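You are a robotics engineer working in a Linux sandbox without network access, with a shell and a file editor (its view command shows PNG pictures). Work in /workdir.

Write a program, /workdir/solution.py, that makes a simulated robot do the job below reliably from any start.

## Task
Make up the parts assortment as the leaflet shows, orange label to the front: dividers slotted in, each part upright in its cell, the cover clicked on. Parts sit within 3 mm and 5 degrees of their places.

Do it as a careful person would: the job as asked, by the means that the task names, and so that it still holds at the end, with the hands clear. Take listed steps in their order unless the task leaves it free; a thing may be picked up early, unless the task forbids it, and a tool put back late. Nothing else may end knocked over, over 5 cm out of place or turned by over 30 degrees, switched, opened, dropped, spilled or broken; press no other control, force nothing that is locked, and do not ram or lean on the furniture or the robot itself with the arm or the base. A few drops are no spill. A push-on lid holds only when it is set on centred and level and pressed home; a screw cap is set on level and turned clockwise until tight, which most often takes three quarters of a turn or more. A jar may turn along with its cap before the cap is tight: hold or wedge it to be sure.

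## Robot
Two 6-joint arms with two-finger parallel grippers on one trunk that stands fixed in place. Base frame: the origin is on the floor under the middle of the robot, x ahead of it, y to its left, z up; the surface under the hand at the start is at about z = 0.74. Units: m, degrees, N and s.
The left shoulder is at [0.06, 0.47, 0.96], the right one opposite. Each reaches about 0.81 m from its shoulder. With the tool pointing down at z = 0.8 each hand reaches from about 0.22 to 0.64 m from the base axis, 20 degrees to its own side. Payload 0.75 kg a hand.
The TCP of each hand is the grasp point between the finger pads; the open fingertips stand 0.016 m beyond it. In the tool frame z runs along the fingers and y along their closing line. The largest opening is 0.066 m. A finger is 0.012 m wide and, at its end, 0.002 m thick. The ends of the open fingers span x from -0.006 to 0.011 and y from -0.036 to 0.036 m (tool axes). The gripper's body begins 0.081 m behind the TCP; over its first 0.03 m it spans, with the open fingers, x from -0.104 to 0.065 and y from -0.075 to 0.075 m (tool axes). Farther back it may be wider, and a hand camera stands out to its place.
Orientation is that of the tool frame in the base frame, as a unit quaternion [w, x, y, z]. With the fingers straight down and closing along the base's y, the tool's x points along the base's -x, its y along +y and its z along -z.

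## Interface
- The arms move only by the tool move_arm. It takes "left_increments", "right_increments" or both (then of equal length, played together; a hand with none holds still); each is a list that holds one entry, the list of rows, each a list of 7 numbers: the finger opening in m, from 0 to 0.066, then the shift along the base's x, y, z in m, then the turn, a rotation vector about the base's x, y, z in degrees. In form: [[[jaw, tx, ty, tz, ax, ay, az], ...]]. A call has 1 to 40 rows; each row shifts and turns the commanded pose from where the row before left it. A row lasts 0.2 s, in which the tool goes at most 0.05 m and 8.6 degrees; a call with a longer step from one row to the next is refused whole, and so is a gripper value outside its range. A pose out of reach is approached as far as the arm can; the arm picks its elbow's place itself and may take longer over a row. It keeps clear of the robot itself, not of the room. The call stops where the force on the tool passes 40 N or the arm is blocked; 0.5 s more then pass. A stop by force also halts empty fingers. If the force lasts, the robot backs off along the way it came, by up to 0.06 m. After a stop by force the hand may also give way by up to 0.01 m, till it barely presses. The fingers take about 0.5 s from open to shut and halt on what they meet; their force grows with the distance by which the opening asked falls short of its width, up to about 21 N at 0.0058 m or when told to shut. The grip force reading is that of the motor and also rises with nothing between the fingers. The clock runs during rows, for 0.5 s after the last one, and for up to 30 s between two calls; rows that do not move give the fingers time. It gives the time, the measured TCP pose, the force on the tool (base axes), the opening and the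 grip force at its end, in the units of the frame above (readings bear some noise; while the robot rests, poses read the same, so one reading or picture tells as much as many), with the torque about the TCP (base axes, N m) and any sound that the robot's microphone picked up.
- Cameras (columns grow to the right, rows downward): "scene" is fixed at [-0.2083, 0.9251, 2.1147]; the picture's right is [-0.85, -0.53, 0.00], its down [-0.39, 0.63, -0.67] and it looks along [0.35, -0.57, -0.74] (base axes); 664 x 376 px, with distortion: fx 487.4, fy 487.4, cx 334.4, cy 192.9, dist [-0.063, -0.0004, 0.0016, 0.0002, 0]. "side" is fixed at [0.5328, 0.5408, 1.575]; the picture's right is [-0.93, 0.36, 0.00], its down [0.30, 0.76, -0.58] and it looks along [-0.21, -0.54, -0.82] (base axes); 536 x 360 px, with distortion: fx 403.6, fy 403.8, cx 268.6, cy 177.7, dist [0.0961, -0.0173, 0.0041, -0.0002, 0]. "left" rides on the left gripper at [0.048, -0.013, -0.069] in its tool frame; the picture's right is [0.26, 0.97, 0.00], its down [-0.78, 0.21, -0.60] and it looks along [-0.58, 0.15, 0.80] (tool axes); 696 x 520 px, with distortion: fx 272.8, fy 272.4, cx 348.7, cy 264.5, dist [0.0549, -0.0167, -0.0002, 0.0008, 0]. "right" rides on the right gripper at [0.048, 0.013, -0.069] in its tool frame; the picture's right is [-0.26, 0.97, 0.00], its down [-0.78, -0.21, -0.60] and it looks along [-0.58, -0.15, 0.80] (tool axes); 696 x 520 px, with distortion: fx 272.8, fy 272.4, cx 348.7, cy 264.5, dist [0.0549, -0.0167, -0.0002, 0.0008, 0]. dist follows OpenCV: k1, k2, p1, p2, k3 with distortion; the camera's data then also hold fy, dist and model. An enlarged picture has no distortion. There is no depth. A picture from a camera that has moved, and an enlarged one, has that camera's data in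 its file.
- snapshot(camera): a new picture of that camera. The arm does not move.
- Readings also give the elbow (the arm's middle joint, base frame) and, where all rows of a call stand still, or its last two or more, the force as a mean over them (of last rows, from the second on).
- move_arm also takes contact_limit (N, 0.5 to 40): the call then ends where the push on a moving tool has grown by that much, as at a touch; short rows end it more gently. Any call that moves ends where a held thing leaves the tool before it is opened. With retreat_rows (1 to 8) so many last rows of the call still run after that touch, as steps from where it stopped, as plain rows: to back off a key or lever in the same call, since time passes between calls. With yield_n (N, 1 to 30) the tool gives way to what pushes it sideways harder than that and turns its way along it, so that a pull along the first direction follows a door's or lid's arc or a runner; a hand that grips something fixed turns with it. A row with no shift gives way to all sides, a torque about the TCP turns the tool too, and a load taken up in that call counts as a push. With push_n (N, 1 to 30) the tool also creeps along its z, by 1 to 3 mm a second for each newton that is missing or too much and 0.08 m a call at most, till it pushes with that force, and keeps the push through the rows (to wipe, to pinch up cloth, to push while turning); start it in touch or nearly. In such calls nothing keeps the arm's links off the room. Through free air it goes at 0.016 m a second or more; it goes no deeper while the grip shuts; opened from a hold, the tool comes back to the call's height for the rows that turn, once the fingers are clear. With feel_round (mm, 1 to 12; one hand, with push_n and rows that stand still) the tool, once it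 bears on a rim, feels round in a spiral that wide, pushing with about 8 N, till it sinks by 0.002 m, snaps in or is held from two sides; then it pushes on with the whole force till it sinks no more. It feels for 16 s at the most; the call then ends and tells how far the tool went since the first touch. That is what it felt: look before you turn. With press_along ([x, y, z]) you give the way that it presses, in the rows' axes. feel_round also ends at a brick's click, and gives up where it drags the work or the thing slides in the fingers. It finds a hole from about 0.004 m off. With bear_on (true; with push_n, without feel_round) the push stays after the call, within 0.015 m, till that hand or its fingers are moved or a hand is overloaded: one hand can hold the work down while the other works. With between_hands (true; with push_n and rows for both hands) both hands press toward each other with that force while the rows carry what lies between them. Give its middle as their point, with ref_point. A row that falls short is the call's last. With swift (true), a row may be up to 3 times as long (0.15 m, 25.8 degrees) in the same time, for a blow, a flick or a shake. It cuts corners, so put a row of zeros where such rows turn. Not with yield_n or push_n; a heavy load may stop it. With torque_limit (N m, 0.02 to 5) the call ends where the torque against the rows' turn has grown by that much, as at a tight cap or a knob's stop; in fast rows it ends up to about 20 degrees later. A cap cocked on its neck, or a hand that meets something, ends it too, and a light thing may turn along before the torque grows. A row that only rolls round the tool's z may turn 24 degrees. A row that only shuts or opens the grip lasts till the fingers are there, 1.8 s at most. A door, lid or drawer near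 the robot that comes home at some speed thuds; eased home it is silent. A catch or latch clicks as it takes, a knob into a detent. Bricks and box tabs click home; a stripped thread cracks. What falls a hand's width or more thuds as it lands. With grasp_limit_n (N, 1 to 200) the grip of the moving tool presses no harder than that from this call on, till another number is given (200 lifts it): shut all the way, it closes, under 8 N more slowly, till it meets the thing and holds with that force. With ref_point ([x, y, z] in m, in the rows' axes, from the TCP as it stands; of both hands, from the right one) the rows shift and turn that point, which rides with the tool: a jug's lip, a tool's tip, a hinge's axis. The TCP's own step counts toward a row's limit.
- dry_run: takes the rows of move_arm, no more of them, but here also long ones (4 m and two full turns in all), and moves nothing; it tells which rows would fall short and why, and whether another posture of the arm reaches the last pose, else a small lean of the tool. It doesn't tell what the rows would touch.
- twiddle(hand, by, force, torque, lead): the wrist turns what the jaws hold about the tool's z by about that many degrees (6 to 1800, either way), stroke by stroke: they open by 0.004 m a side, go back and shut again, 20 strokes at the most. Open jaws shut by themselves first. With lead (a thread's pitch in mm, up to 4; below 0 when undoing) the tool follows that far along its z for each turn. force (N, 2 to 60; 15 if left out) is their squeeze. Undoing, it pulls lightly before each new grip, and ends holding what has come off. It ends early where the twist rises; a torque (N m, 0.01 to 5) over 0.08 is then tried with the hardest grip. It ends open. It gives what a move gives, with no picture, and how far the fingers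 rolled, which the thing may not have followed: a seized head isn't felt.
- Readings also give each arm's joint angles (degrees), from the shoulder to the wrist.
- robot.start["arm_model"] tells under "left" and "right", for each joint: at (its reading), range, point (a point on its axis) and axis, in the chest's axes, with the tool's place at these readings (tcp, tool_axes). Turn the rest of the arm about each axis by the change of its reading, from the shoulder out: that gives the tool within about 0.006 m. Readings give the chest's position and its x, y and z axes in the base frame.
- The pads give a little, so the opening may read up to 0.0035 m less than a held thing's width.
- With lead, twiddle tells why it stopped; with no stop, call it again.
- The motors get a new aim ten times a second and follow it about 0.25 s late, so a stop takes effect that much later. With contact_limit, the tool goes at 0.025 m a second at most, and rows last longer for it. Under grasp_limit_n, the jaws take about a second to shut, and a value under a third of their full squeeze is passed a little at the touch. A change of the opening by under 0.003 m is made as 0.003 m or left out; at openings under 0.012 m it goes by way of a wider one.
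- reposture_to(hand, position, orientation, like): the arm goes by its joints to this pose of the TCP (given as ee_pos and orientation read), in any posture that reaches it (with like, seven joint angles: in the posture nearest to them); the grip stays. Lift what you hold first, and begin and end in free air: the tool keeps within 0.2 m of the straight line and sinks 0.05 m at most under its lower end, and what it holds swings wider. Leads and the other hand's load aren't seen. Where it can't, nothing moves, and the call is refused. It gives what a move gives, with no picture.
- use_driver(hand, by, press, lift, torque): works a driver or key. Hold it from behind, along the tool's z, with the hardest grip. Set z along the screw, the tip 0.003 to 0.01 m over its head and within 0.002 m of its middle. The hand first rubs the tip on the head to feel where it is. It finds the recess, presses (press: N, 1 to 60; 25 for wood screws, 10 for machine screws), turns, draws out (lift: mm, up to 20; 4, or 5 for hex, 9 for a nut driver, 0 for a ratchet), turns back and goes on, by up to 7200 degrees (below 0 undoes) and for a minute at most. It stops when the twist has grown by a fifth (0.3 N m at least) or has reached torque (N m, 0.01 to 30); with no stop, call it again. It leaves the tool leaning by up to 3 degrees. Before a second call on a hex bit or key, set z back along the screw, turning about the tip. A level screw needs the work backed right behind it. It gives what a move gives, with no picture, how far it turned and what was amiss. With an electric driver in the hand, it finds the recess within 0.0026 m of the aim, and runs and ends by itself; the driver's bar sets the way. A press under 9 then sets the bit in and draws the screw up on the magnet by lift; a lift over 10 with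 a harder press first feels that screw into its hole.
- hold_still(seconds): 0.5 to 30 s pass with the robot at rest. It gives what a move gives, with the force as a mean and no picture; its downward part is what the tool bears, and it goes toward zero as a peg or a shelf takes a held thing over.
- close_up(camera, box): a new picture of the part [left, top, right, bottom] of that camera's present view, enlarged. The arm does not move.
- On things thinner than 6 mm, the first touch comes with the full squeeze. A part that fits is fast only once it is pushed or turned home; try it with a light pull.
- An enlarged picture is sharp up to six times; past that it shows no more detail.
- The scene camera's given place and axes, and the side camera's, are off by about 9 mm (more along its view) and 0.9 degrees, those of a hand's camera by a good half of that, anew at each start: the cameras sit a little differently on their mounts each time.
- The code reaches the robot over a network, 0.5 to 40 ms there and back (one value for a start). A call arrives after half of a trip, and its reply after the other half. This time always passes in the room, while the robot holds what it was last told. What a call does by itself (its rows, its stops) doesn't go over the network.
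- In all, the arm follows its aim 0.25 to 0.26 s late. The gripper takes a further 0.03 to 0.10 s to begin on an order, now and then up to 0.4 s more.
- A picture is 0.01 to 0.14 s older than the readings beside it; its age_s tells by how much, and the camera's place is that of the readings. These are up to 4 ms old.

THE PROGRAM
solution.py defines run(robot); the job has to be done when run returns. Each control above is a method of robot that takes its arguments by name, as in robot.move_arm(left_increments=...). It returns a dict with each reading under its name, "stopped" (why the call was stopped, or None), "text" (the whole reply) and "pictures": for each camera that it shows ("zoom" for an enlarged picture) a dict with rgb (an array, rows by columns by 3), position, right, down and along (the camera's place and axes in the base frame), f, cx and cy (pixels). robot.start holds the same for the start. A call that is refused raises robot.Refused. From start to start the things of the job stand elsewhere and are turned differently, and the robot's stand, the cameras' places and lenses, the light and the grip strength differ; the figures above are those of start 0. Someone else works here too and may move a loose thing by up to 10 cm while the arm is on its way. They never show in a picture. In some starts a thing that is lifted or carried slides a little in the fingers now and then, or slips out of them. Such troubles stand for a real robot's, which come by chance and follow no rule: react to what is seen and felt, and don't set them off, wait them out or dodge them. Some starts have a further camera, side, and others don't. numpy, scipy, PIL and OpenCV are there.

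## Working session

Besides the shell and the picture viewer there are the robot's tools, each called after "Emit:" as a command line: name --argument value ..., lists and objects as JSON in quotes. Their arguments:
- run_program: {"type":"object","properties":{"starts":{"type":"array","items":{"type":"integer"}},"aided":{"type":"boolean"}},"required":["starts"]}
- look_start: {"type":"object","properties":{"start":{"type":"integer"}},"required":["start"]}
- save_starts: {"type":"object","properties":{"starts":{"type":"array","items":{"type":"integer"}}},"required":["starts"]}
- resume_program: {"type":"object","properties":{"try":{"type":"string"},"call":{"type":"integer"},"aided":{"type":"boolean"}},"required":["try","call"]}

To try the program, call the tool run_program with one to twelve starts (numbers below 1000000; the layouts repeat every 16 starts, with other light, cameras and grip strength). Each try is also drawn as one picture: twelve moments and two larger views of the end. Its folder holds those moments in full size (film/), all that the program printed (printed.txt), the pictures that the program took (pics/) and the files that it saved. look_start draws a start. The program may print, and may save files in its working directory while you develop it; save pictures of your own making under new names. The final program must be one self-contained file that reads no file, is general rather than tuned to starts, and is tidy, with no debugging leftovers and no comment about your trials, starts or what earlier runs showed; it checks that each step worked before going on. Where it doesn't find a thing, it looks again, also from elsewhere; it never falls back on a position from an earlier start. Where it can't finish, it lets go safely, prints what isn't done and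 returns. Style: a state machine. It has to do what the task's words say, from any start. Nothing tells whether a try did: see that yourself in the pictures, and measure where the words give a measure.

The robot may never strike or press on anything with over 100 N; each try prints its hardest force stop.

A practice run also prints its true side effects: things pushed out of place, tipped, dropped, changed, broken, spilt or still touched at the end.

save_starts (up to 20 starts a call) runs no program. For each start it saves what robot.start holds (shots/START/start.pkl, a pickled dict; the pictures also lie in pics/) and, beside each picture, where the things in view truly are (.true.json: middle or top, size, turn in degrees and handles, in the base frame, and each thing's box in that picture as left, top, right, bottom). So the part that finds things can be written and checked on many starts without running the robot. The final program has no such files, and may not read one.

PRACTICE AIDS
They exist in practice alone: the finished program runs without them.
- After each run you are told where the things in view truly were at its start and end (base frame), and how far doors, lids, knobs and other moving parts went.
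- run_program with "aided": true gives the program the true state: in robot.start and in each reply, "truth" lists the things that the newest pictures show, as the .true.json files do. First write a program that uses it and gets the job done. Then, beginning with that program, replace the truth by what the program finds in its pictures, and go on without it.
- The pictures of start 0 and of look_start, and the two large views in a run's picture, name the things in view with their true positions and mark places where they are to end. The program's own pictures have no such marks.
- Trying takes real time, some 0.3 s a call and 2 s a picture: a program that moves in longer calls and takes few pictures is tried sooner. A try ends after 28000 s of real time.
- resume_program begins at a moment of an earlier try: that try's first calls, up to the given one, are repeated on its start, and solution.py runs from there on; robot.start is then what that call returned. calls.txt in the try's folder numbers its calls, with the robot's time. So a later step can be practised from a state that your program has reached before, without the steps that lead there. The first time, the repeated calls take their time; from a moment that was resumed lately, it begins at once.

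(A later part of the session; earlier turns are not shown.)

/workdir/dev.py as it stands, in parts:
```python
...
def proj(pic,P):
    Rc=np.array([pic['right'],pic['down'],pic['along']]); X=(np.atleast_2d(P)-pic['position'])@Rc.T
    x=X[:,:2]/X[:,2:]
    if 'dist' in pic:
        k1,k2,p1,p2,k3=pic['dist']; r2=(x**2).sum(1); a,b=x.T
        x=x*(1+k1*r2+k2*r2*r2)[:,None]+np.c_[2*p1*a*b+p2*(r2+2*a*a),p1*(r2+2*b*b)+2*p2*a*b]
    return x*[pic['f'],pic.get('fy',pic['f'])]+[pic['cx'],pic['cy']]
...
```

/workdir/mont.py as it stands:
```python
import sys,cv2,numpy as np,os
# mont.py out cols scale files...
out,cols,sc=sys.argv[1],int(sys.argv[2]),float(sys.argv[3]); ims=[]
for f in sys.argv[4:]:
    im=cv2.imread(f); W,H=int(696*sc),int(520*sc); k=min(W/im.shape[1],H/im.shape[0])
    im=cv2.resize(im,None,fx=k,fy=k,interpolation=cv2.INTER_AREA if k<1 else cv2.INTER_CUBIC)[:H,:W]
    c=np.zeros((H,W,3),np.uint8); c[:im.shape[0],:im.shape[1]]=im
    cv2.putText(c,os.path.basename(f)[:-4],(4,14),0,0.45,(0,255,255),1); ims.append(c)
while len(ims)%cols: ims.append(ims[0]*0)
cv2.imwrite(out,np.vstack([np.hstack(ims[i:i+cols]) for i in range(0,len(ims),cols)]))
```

Emit:
run_program --starts '[10]' --aided true

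```text
start 10: the program ran to its end; ended at 68 s after 90 calls; force stops 0; side effects: none; picture: runs/011_start10/film.png
truly, at the start (base frame, m): grey assortment case middle [0.45, -0.103, 0.752], turned -86.0 degrees; long white divider middle [0.32, -0.349, 0.754], turned -73.0 degrees; long white divider middle [0.352, -0.339, 0.754], turned -73.0 degrees; short orange divider middle [0.383, -0.329, 0.754], turned -73.0 degrees; short orange divider middle [0.415, -0.32, 0.754], turned -73.0 degrees; silver capacitor middle [0.486, 0.128, 0.763], turned -64.0 degrees; red wire spool middle [0.311, 0.24, 0.758], turned 133.0 degrees; yellow transformer middle [0.567, 0.036, 0.759], turned -22.0 degrees; green pilot lamp middle [0.444, 0.037, 0.761], turned -52.0 degrees; copper choke middle [0.392, 0.374, 0.758], turned 10.0 degrees; pink capacitor middle [0.418, 0.157, 0.761], turned -98.0 degrees; gold heat sink middle [0.316, 0.02, 0.757], turned -146.0 degrees; cream rheostat middle [0.491, 0.237, 0.763], turned 61.0 degrees; fluted black knob middle [0.621, 0.246, 0.757], turned 24.0 degrees; clear cover middle [0.538, -0.313, 0.775], turned -89.0 degrees; divider stand middle [0.368, -0.334, 0.745], turned -73.0 degrees
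truly, at the end (base frame, m): grey assortment case middle [0.45, -0.103, 0.752], turned -86.0 degrees; long white divider middle [0.32, -0.349, 0.754], turned -73.0 degrees; long white divider middle [0.352, -0.339, 0.754], turned -73.0 degrees; short orange divider middle [0.383, -0.329, 0.754], turned -73.0 degrees; short orange divider middle [0.415, -0.32, 0.754], turned -73.0 degrees; silver capacitor middle [0.486, 0.128, 0.763], turned -64.0 degrees; red wire spool middle [0.311, 0.24, 0.758], turned 133.0 degrees; yellow transformer middle [0.567, 0.036, 0.759], turned -22.0 degrees; green pilot lamp middle [0.444, 0.037, 0.761], turned -52.0 degrees; copper choke middle [0.392, 0.374, 0.758], turned 10.0 degrees; pink capacitor middle [0.418, 0.157, 0.761], turned -98.0 degrees; gold heat sink middle [0.316, 0.02, 0.757], turned -146.0 degrees; cream rheostat middle [0.491, 0.237, 0.763], turned 61.0 degrees; fluted black knob middle [0.621, 0.246, 0.757], turned 24.0 degrees; clear cover middle [0.538, -0.313, 0.775], turned -89.0 degrees; divider stand middle [0.368, -0.334, 0.745], turned -73.0 degrees
```

```bash
cd /workdir; R=$(ls -d runs/011*); python3 mont.py my/m1.png 3 0.66 $R/{silver,red,yellow,green,copper}*_?.png;  python3 mont.py my/m2.png 3 0.66 $R/{pink,gold,cream,fluted}*_?.png $R/leaf.png $R/leaf0.png $R/leaf1.png
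```

```text
(no output)
```

View /workdir/my/m1.png

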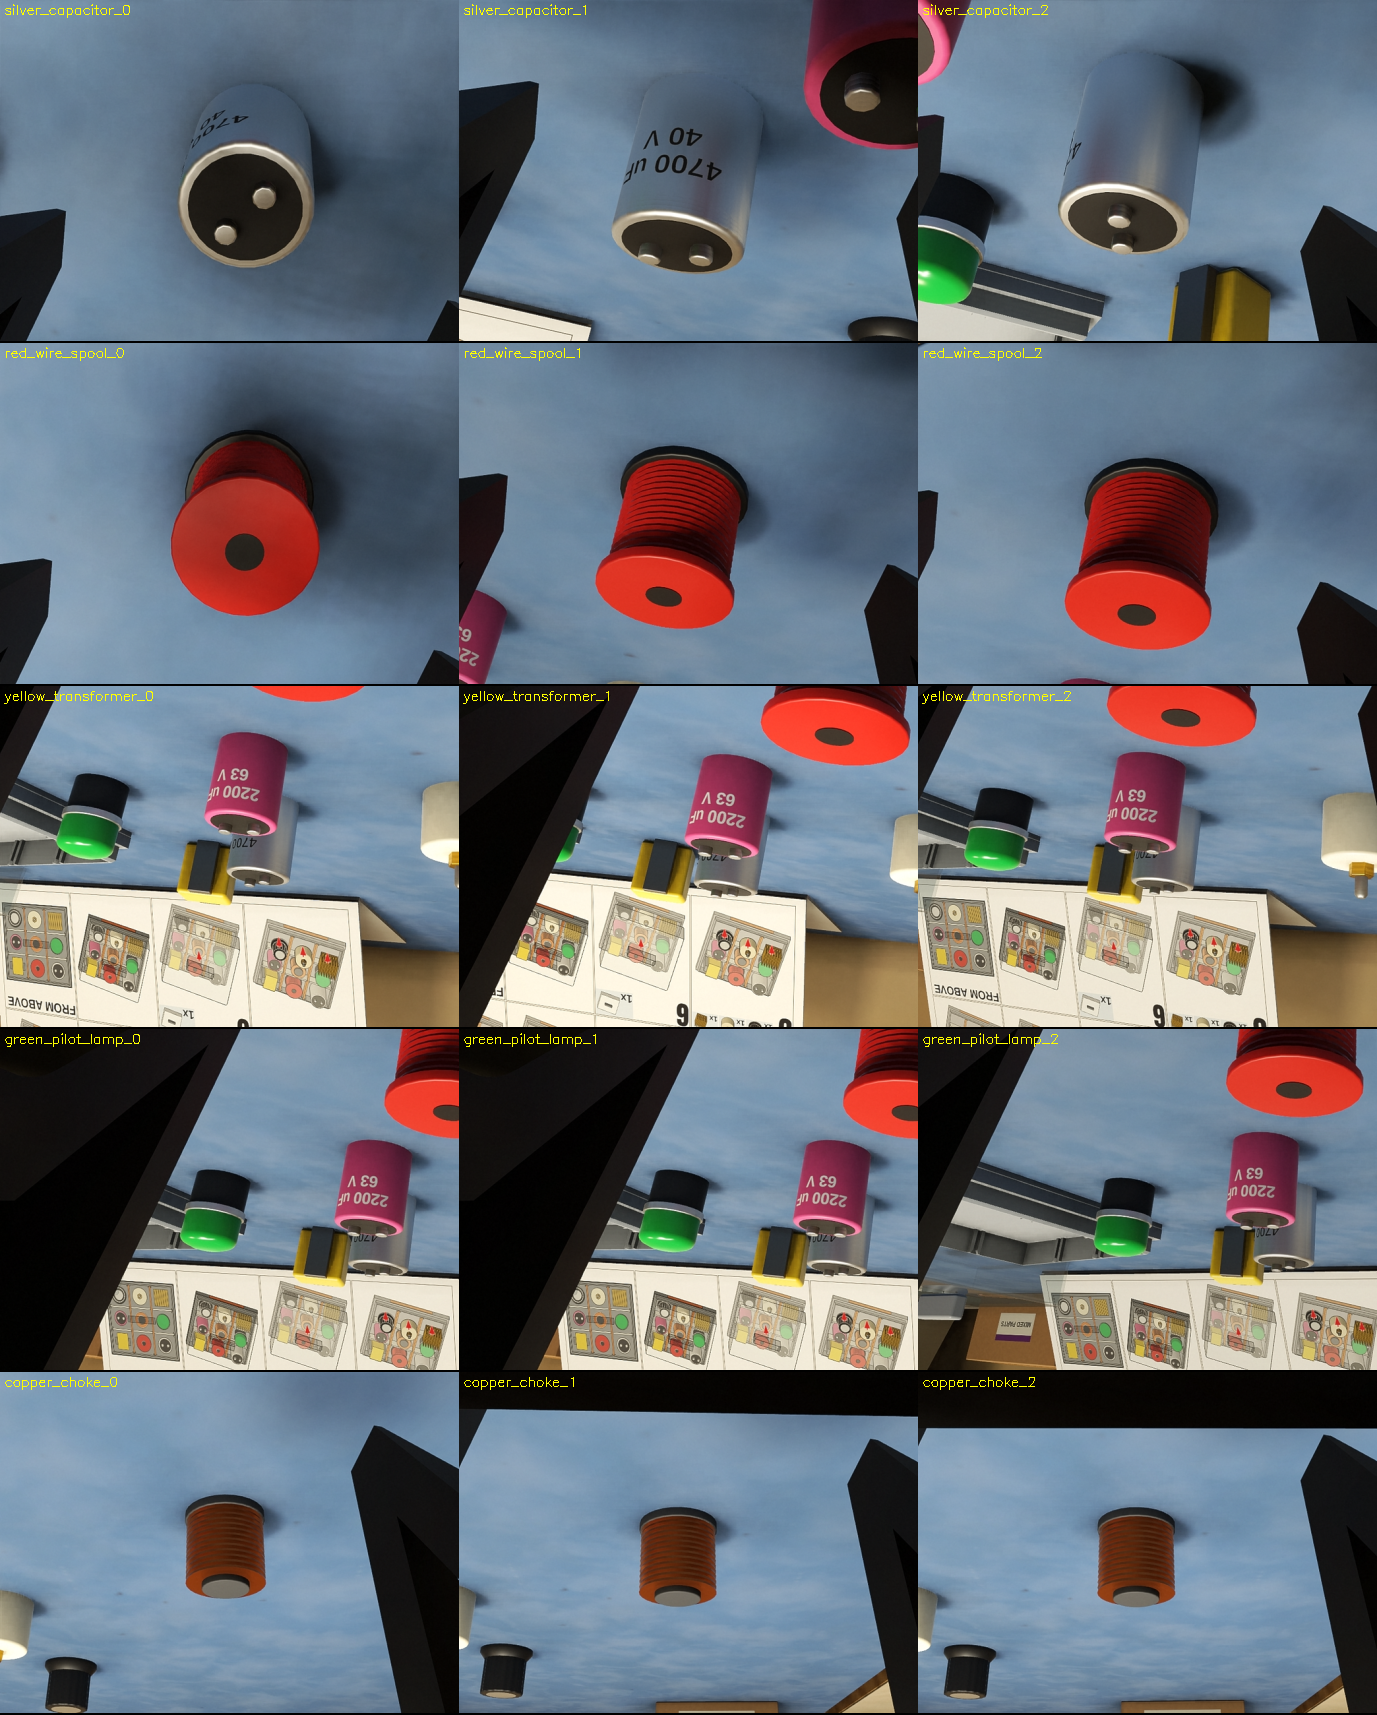

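View /workdir/my/m2.png

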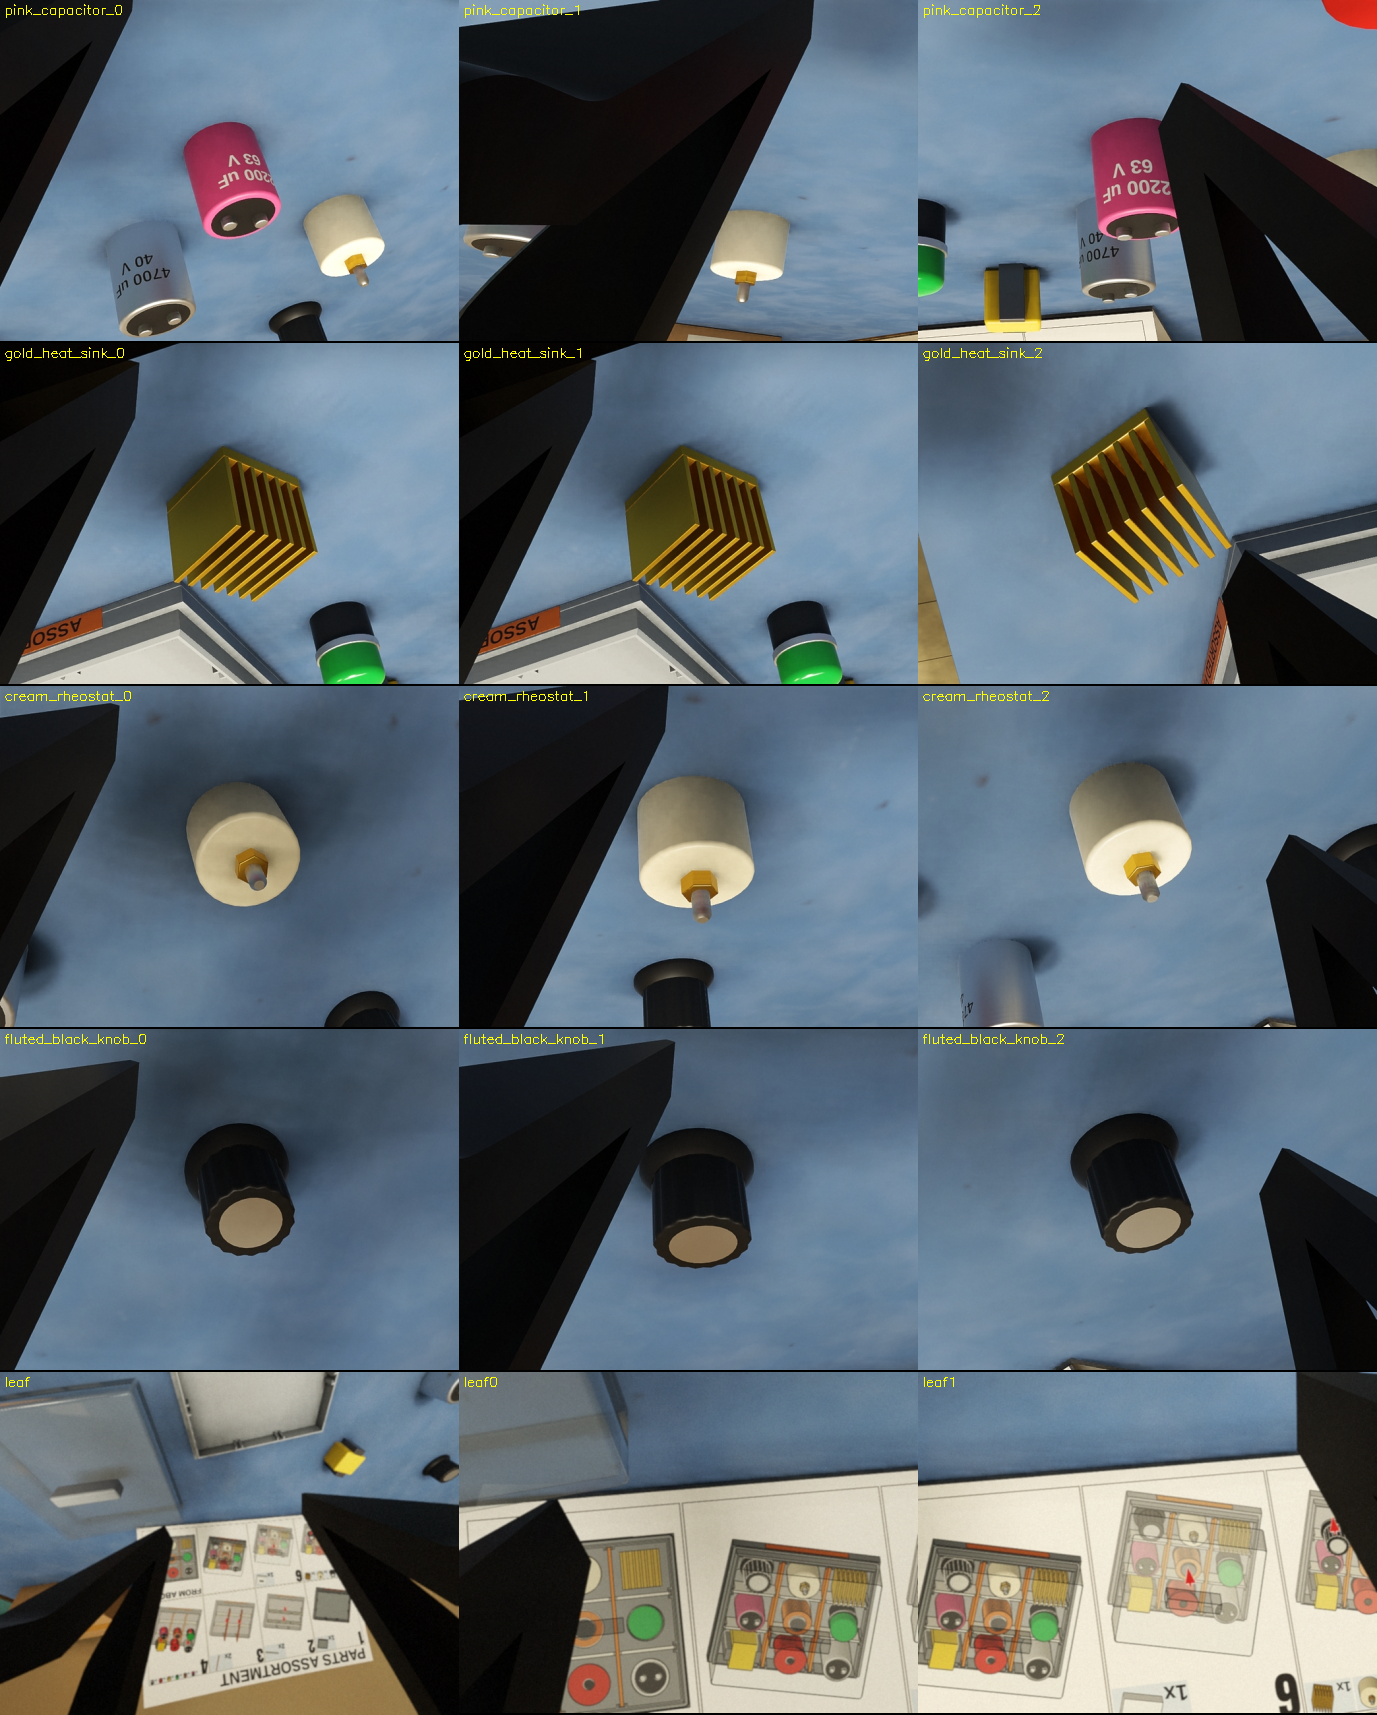

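```bash
cd /workdir; R=$(ls -d runs/011*); cat $R/log.txt | cut -c1-300; python3 - <<E
from dev import *
for n in ['red_wire_spool_1','red_wire_spool_2','yellow_transformer_0','yellow_transformer_1','green_pilot_lamp_0','copper_choke_0']:
    d=pickle.load(open('$R/'+n+'.pkl','rb'))['read']; print(n,d['left_ee_pos'],d['left_joint angles'],d['stopped'])
E
```

```text
red_wire_spool_1 [0.2544, 0.2418, 0.8155] [66.1, 6.0, 0.0, 145.9, -69.2, 27.2, 121.4] None
red_wire_spool_2 [0.2719, 0.2617, 0.816] [45.3, 1.1, 0.0, 151.9, -140.4, 1.9, 140.9] None
yellow_transformer_0 [0.274, 0.2605, 0.8173] [44.9, 1.1, 0.0, 151.5, -146.4, 1.4, 147.2] None
yellow_transformer_1 [0.2664, 0.2536, 0.807] [56.4, 5.7, 0.0, 154.0, -126.1, 18.9, 148.0] None
green_pilot_lamp_0 [0.2518, 0.2612, 0.8108] [55.2, 1.8, 0.0, 155.9, -124.4, 13.4, 138.4] None
copper_choke_0 [0.2346, 0.3733, 0.8257] [41.6, -16.6, 0.0, 165.0, -48.0, 17.2, 62.5] None
```

```bash
cd /workdir
mkdir -p src; cat > src/10_geometry.py <<'E'
"""Makes up the parts assortment: case, dividers, nine parts, cover.

Every thing is modelled as a few coloured convex solids. The hand cameras measure poses by fitting the
edges of these models, which also corrects the arms' own readings. A state machine works through the
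leaflet's steps and looks at the result of each one before it goes on.
Units are metres and degrees; the solids are written in millimetres.
"""
import itertools

import cv2
import numpy as np
from scipy import ndimage
from scipy.spatial import ConvexHull
from scipy.spatial.transform import Rotation

TABLE_Z = 0.74
UP = np.array([0.0, 0.0, 1.0])


# ---------------------------------------------------------------------------------------------- poses

def pose(position=(0, 0, 0), rotation=None):
    T = np.eye(4)
    T[:3, 3] = position
    if rotation is not None:
        T[:3, :3] = rotation
    return T


def turn(axis, degrees):
    """Rotation matrix about the axis 0, 1 or 2."""
    c, s = np.cos(np.radians(degrees)), np.sin(np.radians(degrees))
    i, j = (axis + 1) % 3, (axis + 2) % 3
    R = np.eye(3)
    R[i, i], R[i, j], R[j, i], R[j, j] = c, -s, s, c
    return R


def inverse(T):
    return pose(-T[:3, :3].T @ T[:3, 3], T[:3, :3].T)


def apply(T, points):
    return np.asarray(points) @ T[:3, :3].T + T[:3, 3]


def rotation_vector(R):
    return Rotation.from_matrix(R).as_rotvec(degrees=True)


def rotation_matrix(vector):
    return Rotation.from_rotvec(vector, degrees=True).as_matrix()


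def wrap(angle, period=360.0):
    return (angle + period / 2) % period - period / 2


def yaw_of(T):
    return np.degrees(np.arctan2(T[1, 0] - T[0, 1], T[0, 0] + T[1, 1]))


def tilt_of(T):
    return np.degrees(np.arccos(np.clip(T[2, 2], -1, 1)))


def standing(x, y, yaw=0.0, z=TABLE_Z):
    return pose((x, y, z), turn(2, yaw))


def shifted(T, offset):
    return pose(offset) @ T


def lifted(T, height):
    return shifted(T, height * UP)


def moved(T, twist):
    """T shifted by twist[:3] and turned about its own origin by twist[3:] (radians), in outer axes."""
    return pose(T[:3, 3] + twist[:3], rotation_matrix(np.degrees(twist[3:])) @ T[:3, :3])


def twist_between(A, B):
    return np.r_[B[:3, 3] - A[:3, 3], np.radians(rotation_vector(B[:3, :3] @ A[:3, :3].T))]


def blend(A, B, share):
    return moved(A, share * twist_between(A, B))


def unit(v):
    return v / np.maximum(np.linalg.norm(v, axis=-1, keepdims=True), 1e-12)


# --------------------------------------------------------------------------------------------- solids

def block(x0, x1, y0, y1, z0, z1):
    return np.array(list(itertools.product((x0, x1), (y0, y1), (z0, z1))), float)


def prism(outline, half_thickness):
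    """An outline in x and z, drawn out along y."""
    return np.array([(x, y, z) for x, z in outline for y in (-half_thickness, half_thickness)], float)


def lathe(*profile, sides=24, at=(0, 0)):
    """A convex solid of revolution through the (radius, height) pairs."""
    a = np.arange(sides) * 2 * np.pi / sides
    return np.array([(at[0] + r * np.cos(t), at[1] + r * np.sin(t), z) for r, z in profile for t in a])


def disc(radius, z0, z1, **options):
    return lathe((radius, z0), (radius, z1), **options)


class Shape:
    """Coloured convex solids, with their faces and edges."""

    def __init__(self, solids):
        points, planes, edges, faces, self.first, self.solid = [], [], [], [], [], []
        for number, (corners, _) in enumerate(solids):
            hull = ConvexHull(corners)
            same = np.abs(hull.equations[:, None] - hull.equations).max(axis=2) < 1e-5
            kept, face = np.unique(same.argmax(axis=1), return_inverse=True)
            for i, triangle in enumerate(hull.simplices):
                for k, j in enumerate(hull.neighbors[i]):
                    if i < j and face[i] != face[j]:
                        edges.append(np.delete(triangle, k) + len(points))
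                        faces.append((face[i] + len(planes), face[j] + len(planes)))
            self.first.append(len(planes))
            self.solid += [number] * len(kept)
            planes += list(hull.equations[kept])
            points += list(corners)
        self.points = np.array(points) / 1000
        self.normals, self.offsets = np.array(planes)[:, :3], np.array(planes)[:, 3] / 1000
        self.edges, self.faces, self.solid = np.array(edges), np.array(faces), np.array(self.solid)
        self.crease = np.sum(self.normals[self.faces[:, 0]] * self.normals[self.faces[:, 1]], axis=1) < 0.8
        self.colours = np.array([colour for _, colour in solids], float)
        self.low, self.high = self.points.min(axis=0), self.points.max(axis=0)
        self.middle = (self.low + self.high) / 2
        self.radius = np.linalg.norm(self.points - self.middle, axis=1).max()

    def cast(self, origin, rays):
        """Distance to the first face that each unit ray meets (inf for none), and that face."""
        depth, face = np.full(len(rays), np.inf), np.zeros(len(rays), int)
        towards = self.middle - origin
        near = np.flatnonzero(towards @ towards - (rays @ towards) ** 2 < self.radius ** 2)
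        if len(near):
            slope = (rays[near] @ self.normals.T).astype(np.float32)
            slope[slope == 0] = 1e-9
            t = -(self.normals @ origin + self.offsets).astype(np.float32) / slope
            entries = np.where(slope < 0, t, -np.inf)
            enter = np.maximum.reduceat(entries, self.first, axis=1)
            leave = np.minimum.reduceat(np.where(slope > 0, t, np.inf), self.first, axis=1)
            enter[(enter > leave) | (enter < 0)] = np.inf
            depth[near] = enter.min(axis=1)
            face[near] = np.where(self.solid == enter.argmin(axis=1)[:, None], entries, -np.inf).argmax(axis=1)
        return depth, face

    def clearance(self, points):
        """A lower bound of each point's distance from the solids, below zero inside."""
        return np.maximum.reduceat(points @ self.normals.T + self.offsets, self.first, axis=1).min(axis=1)

    def edge_points(self, eye, spacing):
        """Points and directions along the creases and outlines that face the eye."""
        front = (self.normals @ eye + self.offsets > 0)[self.faces]
        edges = self.edges[(front[:, 0] != front[:, 1]) | (self.crease & front[:, 0])]
        start, span = self.points[edges[:, 0]], self.points[edges[:, 1]] - self.points[edges[:, 0]]
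        ends = np.cumsum(np.linalg.norm(span, axis=1))
        marks = np.arange(spacing / 2, ends[-1], spacing)
        which = np.searchsorted(ends, marks)
        share = 1 - (ends[which] - marks) / np.linalg.norm(span[which], axis=1)
        self.sampled = edges[which], share
        return start[which] + share[:, None] * span[which], unit(span[which])
E
cat > src/30_vision.py <<'E'


# --------------------------------------------------------------------------------------------- vision

def opponent(rgb):
    """Log brightness and two log colour ratios: differences of these ignore exposure and colour cast."""
    mix = np.float32([[0.25, 0.25, 0.25], [0.7, 0, -0.7], [-0.5, 1, -0.5]])
    return np.log(np.asarray(rgb, np.float32) + 20) @ mix.T


def trace(bodies, eye, rays):
    """Depth, expected colour and body number (-1: the table) along rays from the eye."""
    depth = np.where(rays[:, 2] < -1e-3, (TABLE_Z - eye[2]) / np.minimum(rays[:, 2], -1e-3), 9.0)
    colour, owner = np.tile(np.float64(TABLE_BLUE), (len(rays), 1)), np.full(len(rays), -1)
    for number, (shape, T) in enumerate(bodies):
        distance, face = shape.cast(apply(inverse(T), eye), rays @ T[:3, :3])
        hit = distance < np.where(owner < 0, np.inf, depth)
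        light = 0.5 + 0.5 * np.clip(shape.normals[face[hit]] @ T[2, :3], 0, 1)
        depth[hit], owner[hit] = distance[hit], number
        colour[hit] = shape.colours[shape.solid[face[hit]]] * light[:, None]
    return depth, colour, owner


class View:
    """A picture without distortion and the pose of its camera (x right, y down, z along)."""

    def __init__(self, picture, camera=None):
        self.focal = np.array([picture["f"], picture.get("fy", picture["f"])], float)
        self.centre = np.array([picture["cx"], picture["cy"]], float)
        self.rgb = np.ascontiguousarray(picture["rgb"])
        if picture.get("dist") is not None:
            K = np.array([[self.focal[0], 0, self.centre[0]], [0, self.focal[1], self.centre[1]], [0, 0, 1]])
            self.rgb = cv2.undistort(self.rgb, K, np.array(picture["dist"], float))
        axes = np.array([picture["right"], picture["down"], picture["along"]], float).T
        self.camera = pose(picture["position"], Rotation.from_matrix(axes).as_matrix()) if camera is None else camera
        self.size = np.array(self.rgb.shape[1::-1])
        self.tones = opponent(cv2.GaussianBlur(self.rgb.astype(np.float32), (0, 0), 0.8))

    @property
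    def eye(self):
        return self.camera[:3, 3]

    def pixels(self, points):
        local = apply(inverse(self.camera), points)
        return local[..., :2] / np.maximum(local[..., 2:], 1e-4) * self.focal + self.centre

    def rays(self, pixels):
        flat = (np.asarray(pixels, float) - self.centre) / self.focal
        return unit(np.concatenate([flat, np.ones_like(flat[..., :1])], axis=-1) @ self.camera[:3, :3].T)

    def on_plane(self, pixels, z):
        rays = self.rays(pixels)
        return self.eye + rays * (z - self.eye[2]) / np.minimum(rays[..., 2:], -1e-3)

    def shows(self, pixels, border=4):
        return np.all((pixels >= border) & (pixels < self.size - border), axis=-1)

    def sample(self, pixels, image=None):
        """Interpolated values at an array (rows, columns, 2) of pixels."""
        image = self.tones if image is None else image
        return cv2.remap(image, pixels.astype(np.float32), None, cv2.INTER_LINEAR, borderMode=cv2.BORDER_REPLICATE)


class Outline:
    """The edges of a shape that a view should show, with the colour step expected across each."""

    def __init__(self, view, shape, T, others, count):
        eye = apply(inverse(T), view.eye)
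        scale = view.focal[0] / np.linalg.norm(eye - shape.middle)
        local, along = shape.edge_points(eye, 5 / scale)
        points = apply(T, local)
        pixels = view.pixels(points)
        index = np.flatnonzero(view.shows(pixels))
        index = index[np.linspace(0, len(index) - 1, min(len(index), 3 * count)).astype(int)]
        points, pixels = points[index], pixels[index]
        tangent = unit(view.pixels(points + 1e-4 * along[index] @ T[:3, :3].T) - pixels)
        normal = tangent[:, ::-1] * (1, -1)
        rays = view.rays(np.concatenate([pixels + 0.7 * normal, pixels - 0.7 * normal]))
        depth, colour, owner = (a.reshape(2, len(index), *a.shape[1:])
                                for a in trace([(shape, T)] + others, view.eye, rays))
        step = opponent(colour[0]) - opponent(colour[1])
        reach = np.linalg.norm(points - view.eye, axis=1)
        front = np.where(depth[0] < depth[1], owner[0], owner[1])
        keep = np.flatnonzero((np.abs(depth - reach).min(axis=0) < 0.0006 + 3 / scale) & (front <= 0)
                              & (depth.min(axis=0) > reach - 0.0006 - 3 / scale)
                              & (np.linalg.norm(step, axis=1) > 0.12))
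        self.view, self.T, self.index = view, T, index[keep]
        self.points, self.pixels, self.normal, self.step = points[keep], pixels[keep], normal[keep], unit(step[keep])

    def jacobian(self):
        """Pixels that each point moves across its edge for a unit twist of the shape."""
        axes = self.view.camera[:3, :3]
        local = (self.points - self.view.eye) @ axes
        gain = self.normal * self.view.focal / local[:, 2:]
        push = np.c_[gain, -np.sum(gain * local[:, :2], axis=1) / local[:, 2]] @ axes.T
        return np.c_[push, np.cross(self.points - self.T[:3, 3], push)]

    def candidates(self, reach, most=4):
        """Offsets and strengths of the best matching edges within reach pixels of each point."""
        offsets = np.arange(-reach - 2, reach + 3)
        line = self.pixels[:, None] + offsets[:, None] * self.normal[:, None]
        aside = 1.5 * (self.normal[:, ::-1] * (1, -1))[:, None]
        profile = sum(self.view.sample(line + k * aside) for k in (-1, 0, 1)) / 3
        slope = (profile[:, 2:] - profile[:, :-2]) / 2
        match = np.einsum("ijk,ik->ij", slope, self.step)
        left, middle, right = match[:, :-2], match[:, 1:-1], match[:, 2:]
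        likeness = middle / (np.linalg.norm(slope[:, 1:-1], axis=2) + 1e-6)
        strength = np.tanh((middle / 0.03) ** 2) * np.clip(2 * likeness, 0, 1) * (middle > left) * (middle >= right)
        place = offsets[2:-2] + np.clip(0.5 * (left - right) / np.minimum(left - 2 * middle + right, -1e-9), -1, 1)
        best = np.argsort(-strength * (1 + 0.2 * np.tanh(middle / 0.1)), axis=1)[:, :most]
        return np.take_along_axis(place, best, 1), np.take_along_axis(strength, best, 1)

    def best_shifts(self, reach, most):
        """The shifts in the picture, within reach pixels, at which the outline as a whole matches best."""
        stride = max(2.0, reach / 22)
        smooth = cv2.GaussianBlur(self.view.tones, (0, 0), 0.8 * stride)
        slopes = np.dstack([np.gradient(smooth, axis=1), np.gradient(smooth, axis=0)]) * stride
        steps = np.arange(-reach, reach + 1e-6, stride)
        shifts = np.stack(np.meshgrid(steps, steps), axis=-1)
        few = slice(None, None, max(1, len(self.pixels) // 150))
        where = np.rint(self.pixels[few, None] + shifts.reshape(-1, 2)).astype(int)
        inside = self.view.shows(where, 0)
        where *= inside[..., None]
        wanted = (self.normal[few, :, None] * self.step[few, None]).reshape(-1, 6).astype(np.float32)
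        match = np.einsum("ijk,ik->ij", slopes[where[..., 1], where[..., 0]], wanted)
        score = (np.tanh(match / 0.08) * inside).mean(axis=0).reshape(shifts.shape[:2])
        peaks = score == ndimage.maximum_filter(score, 5)
        order = np.argsort(-score[peaks])[:most]
        return shifts[peaks][order][score[peaks][order] >= 0.6 * score.max()]


class Fit:
    """The pose of a shape that best explains the edges in views taken from one place.

    The guess may be wrong by a twist of covariance `spread`. `score` is the share of the expected edges
    that were found, `weight` the inverse covariance of the measured pose.
    """

    def __init__(self, views, shape, guess, spread, others=(), count=400):
        self.views, self.shape, self.guess, self.others, self.count = views, shape, guess, list(others), count
        self.root = np.linalg.cholesky(spread + 1e-10 * np.eye(6))
        self.T, self.score, self.weight, self.points = guess, 0.0, np.zeros((6, 6)), 0
        for start in self.starts(spread):
            T, score, weight, points = self.refine(start)
            if score > self.score:
                self.T, self.score, self.weight, self.points = T, score, weight, points
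            if score > 0.8:
                break

    def outlines(self, T):
        return [Outline(view, self.shape, T, self.others, self.count) for view in self.views]

    def starts(self, spread):
        """Poses to refine: the guess, moved to where its outline matches when it may be far off."""
        outline = self.outlines(self.guess)[0]
        if len(outline.points) < 15:
            return []
        view, middle = outline.view, outline.points.mean(axis=0)
        lever = middle - self.guess[:3, 3]
        motion = np.c_[np.eye(3), -np.cross(np.eye(3), lever)]
        gain = (view.pixels(middle + 1e-4 * np.eye(3)) - view.pixels(middle)).T / 1e-4 @ motion
        scatter = gain @ spread @ gain.T
        reach = min(2.5 * np.sqrt(np.linalg.eigvalsh(scatter)[-1]), 0.45 * view.size[1])
        if reach < 12:
            return [self.guess]
        poses = []
        for shift in outline.best_shifts(reach, 3):
            T = self.guess
            for _ in range(3):
                seen = view.pixels(apply(T @ inverse(self.guess), middle)) - view.pixels(middle)
                T = moved(T, spread @ gain.T @ np.linalg.solve(scatter + np.eye(2), shift - seen))
            poses.append(T)
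        return poses

    def refine(self, T):
        random = np.random.default_rng(0)
        for reach, tries in ((16, 24), (8, 6), (4, 1)):
            outlines = [o for o in self.outlines(T) if len(o.points)]
            if sum(len(o.points) for o in outlines) < 15:
                return T, 0.0, None, 0
            jacobian = np.concatenate([o.jacobian() for o in outlines])
            place, strength = map(np.concatenate, zip(*(o.candidates(reach) for o in outlines)))
            J = jacobian @ self.root
            so_far = np.linalg.solve(self.root, twist_between(self.guess, T))
            trust = min(1.0, 60 / len(J))
            scatter = np.linalg.inv(J.T @ J / len(J) / (0.3 * reach) ** 2 + np.eye(6))
            u = random.standard_normal((tries, 6)) @ np.linalg.cholesky(scatter).T
            u[0] = 0
            for width in np.geomspace(0.3 * reach, 0.8, 7):
                miss = place - (u @ J.T)[..., None]
                pull = strength * np.exp(-0.5 * (miss / width) ** 2)
                pull *= strength.max(axis=1)[:, None] / (pull.sum(axis=2, keepdims=True) + 0.1)
                grip = trust / max(width, 1.0) ** 2
                normal = grip * (J.T * pull.sum(axis=2)[:, None]) @ J + np.eye(6)
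                u = u + np.linalg.solve(normal, (grip * (pull * miss).sum(axis=2) @ J - u - so_far)[..., None])[..., 0]
            found = (strength * np.exp(-0.5 * ((place - (u @ J.T)[..., None]) / 1.5) ** 2)).max(axis=2)
            best = np.argmax(found.mean(axis=1) - 0.004 * np.sum((u + so_far) ** 2, axis=1))
            T = moved(T, self.root @ u[best])
        return T, found[best].mean(), trust * (jacobian.T * found[best]) @ jacobian, len(J)
E
cat > src/20_models.py <<'E'


# --------------------------------------------------------------------------------------------- models
TABLE_BLUE = (100, 130, 170)
GREY = (190, 190, 182)
LABEL_ORANGE = (230, 110, 40)
CP = dict(ox=88.2, oy=82.2, ledge=14.0, wx=83.0, wy=77.0, ix=81.0, iy=75.0, top=24.0, floor=4.0, sx=27.5, sy=25.5,
          rib=4.0, slot=2.0, ribw=5.6, cham=4.0, chz=21.0, lab=45.0)


def case_solids(p):
    solids = [(block(-p['ix'], p['ix'], -p['iy'], p['iy'], 0, p['floor']), GREY),
              (block(-p['lab'], p['lab'], -p['oy'] - 0.5, -p['oy'], 1, p['ledge'] - 0.5), LABEL_ORANGE)]
    for quarter in range(4):
        a, b = ('x', 'y') if quarter % 2 == 0 else ('y', 'x')
        inner = p['i' + b]
        pieces = [block(-p['o' + a], p['o' + a], p['w' + b], p['o' + b], 0, p['ledge']),
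                  block(-p['w' + a], p['w' + a], inner, p['w' + b], 0, p['top'])]
        for slot, side in itertools.product((-p['s' + a], p['s' + a]), (-1, 1)):
            rib = [(p['slot'], p['floor']), (p['slot'], p['chz']), (p['cham'], p['top']), (p['ribw'], p['top']), (p['ribw'], p['floor'])]
            pieces.append(prism([(slot + side * x, z) for x, z in rib], p['rib'] / 2) + (0, inner - p['rib'] / 2, 0))
        solids += [(piece @ turn(2, 90 * quarter).T, GREY) for piece in pieces]
    return solids
E
cat > build.sh <<'E'
#!/bin/sh
cd /workdir; cat src/*.py > main.py
E
chmod +x build.sh; ./build.sh
cat > vt.py <<'E'
from main import *
import pickle,time,glob,sys
np.set_printoptions(precision=3,suppress=True,linewidth=170)
def load(f): return pickle.load(open(f if f.endswith('.pkl') else f+'.pkl','rb'))
def spread_of(view,T,cam_deg=3,cam_mm=6,xy_mm=0,yaw=0,tilt=0):
    B=np.zeros((6,12)); lever=T[:3,3]-view.eye
    for k in range(3):
        e=np.eye(3)[k]; B[:,k]=np.r_[np.cross(e,lever),e]*np.radians(cam_deg); B[k,3+k]=cam_mm/1000
    B[0,6]=B[1,7]=xy_mm/1000; B[5,8]=np.radians(yaw); B[3,9]=B[4,10]=np.radians(tilt)
    return B@B.T
def draw(view,shape,T,others=(),img=None,col=None):
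    o=Outline(view,shape,T,list(others),1500); im=view.rgb[:,:,::-1].copy() if img is None else img
    if len(o.points)==0: return im
    pl,st=o.candidates(4); ok=(st*np.exp(-.5*(pl/1.5)**2)).max(1)
    for p,k in zip(o.pixels,ok): cv2.circle(im,(int(round(p[0]*16)),int(round(p[1]*16))),12,col or ((0,255,0) if k>0.5 else (0,0,255)),-1,cv2.LINE_AA,4)
    return im
def tile(ims,cols,name,sc=1):
    ims=[cv2.resize(np.pad(i,((0,max(0,520-i.shape[0])),(0,max(0,696-i.shape[1])),(0,0)))[:520,:696],None,fx=sc,fy=sc,interpolation=cv2.INTER_AREA) for i in ims]
    while len(ims)%cols: ims.append(ims[0]*0)
    cv2.imwrite(name,np.vstack([np.hstack(ims[i:i+cols]) for i in range(0,len(ims),cols)]))
E
cat > t1.py <<'E'
from vt import *
S=Shape(case_solids(CP)); ims=[]
for n in ['c1','c2','c3']:
    v=View(load(f'runs/007_start10/{n}_z0')); T0=standing(0.45,-0.103,-86)
    t=time.time(); f=Fit([v],S,T0,spread_of(v,T0)); print(f.score,f.points,time.time()-t,twist_between(T0,f.T)*[1e3,1e3,1e3,57.3,57.3,57.3])
    ims.append(draw(v,S,f.T))
    if n=='c1':
        v=View(load(f'runs/007_start10/{n}')); f=Fit([v],S,T0,spread_of(v,T0)); print(f.score,f.points,twist_between(T0,f.T)*[1e3,1e3,1e3,57.3,57.3,57.3]); ims.append(draw(v,S,f.T))
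tile(ims,2,'my/m1.png')
E
python3 t1.py
```

```text
0.7035115572028565 428 0.1826953887939453 [ 4.596 -3.865  3.796 -3.203 -2.913  3.925]
0.6756208249529851 435 [ 4.48  -3.955  3.906 -2.931 -2.832  3.981]
0.4325300333289601 465 0.13752961158752441 [ 5.493 11.892  7.254 -3.829 -0.813  3.846]
0.5147529251157245 464 0.1390366554260254 [-6.521 -7.019 -6.898 -5.182 -4.177  3.913]
```

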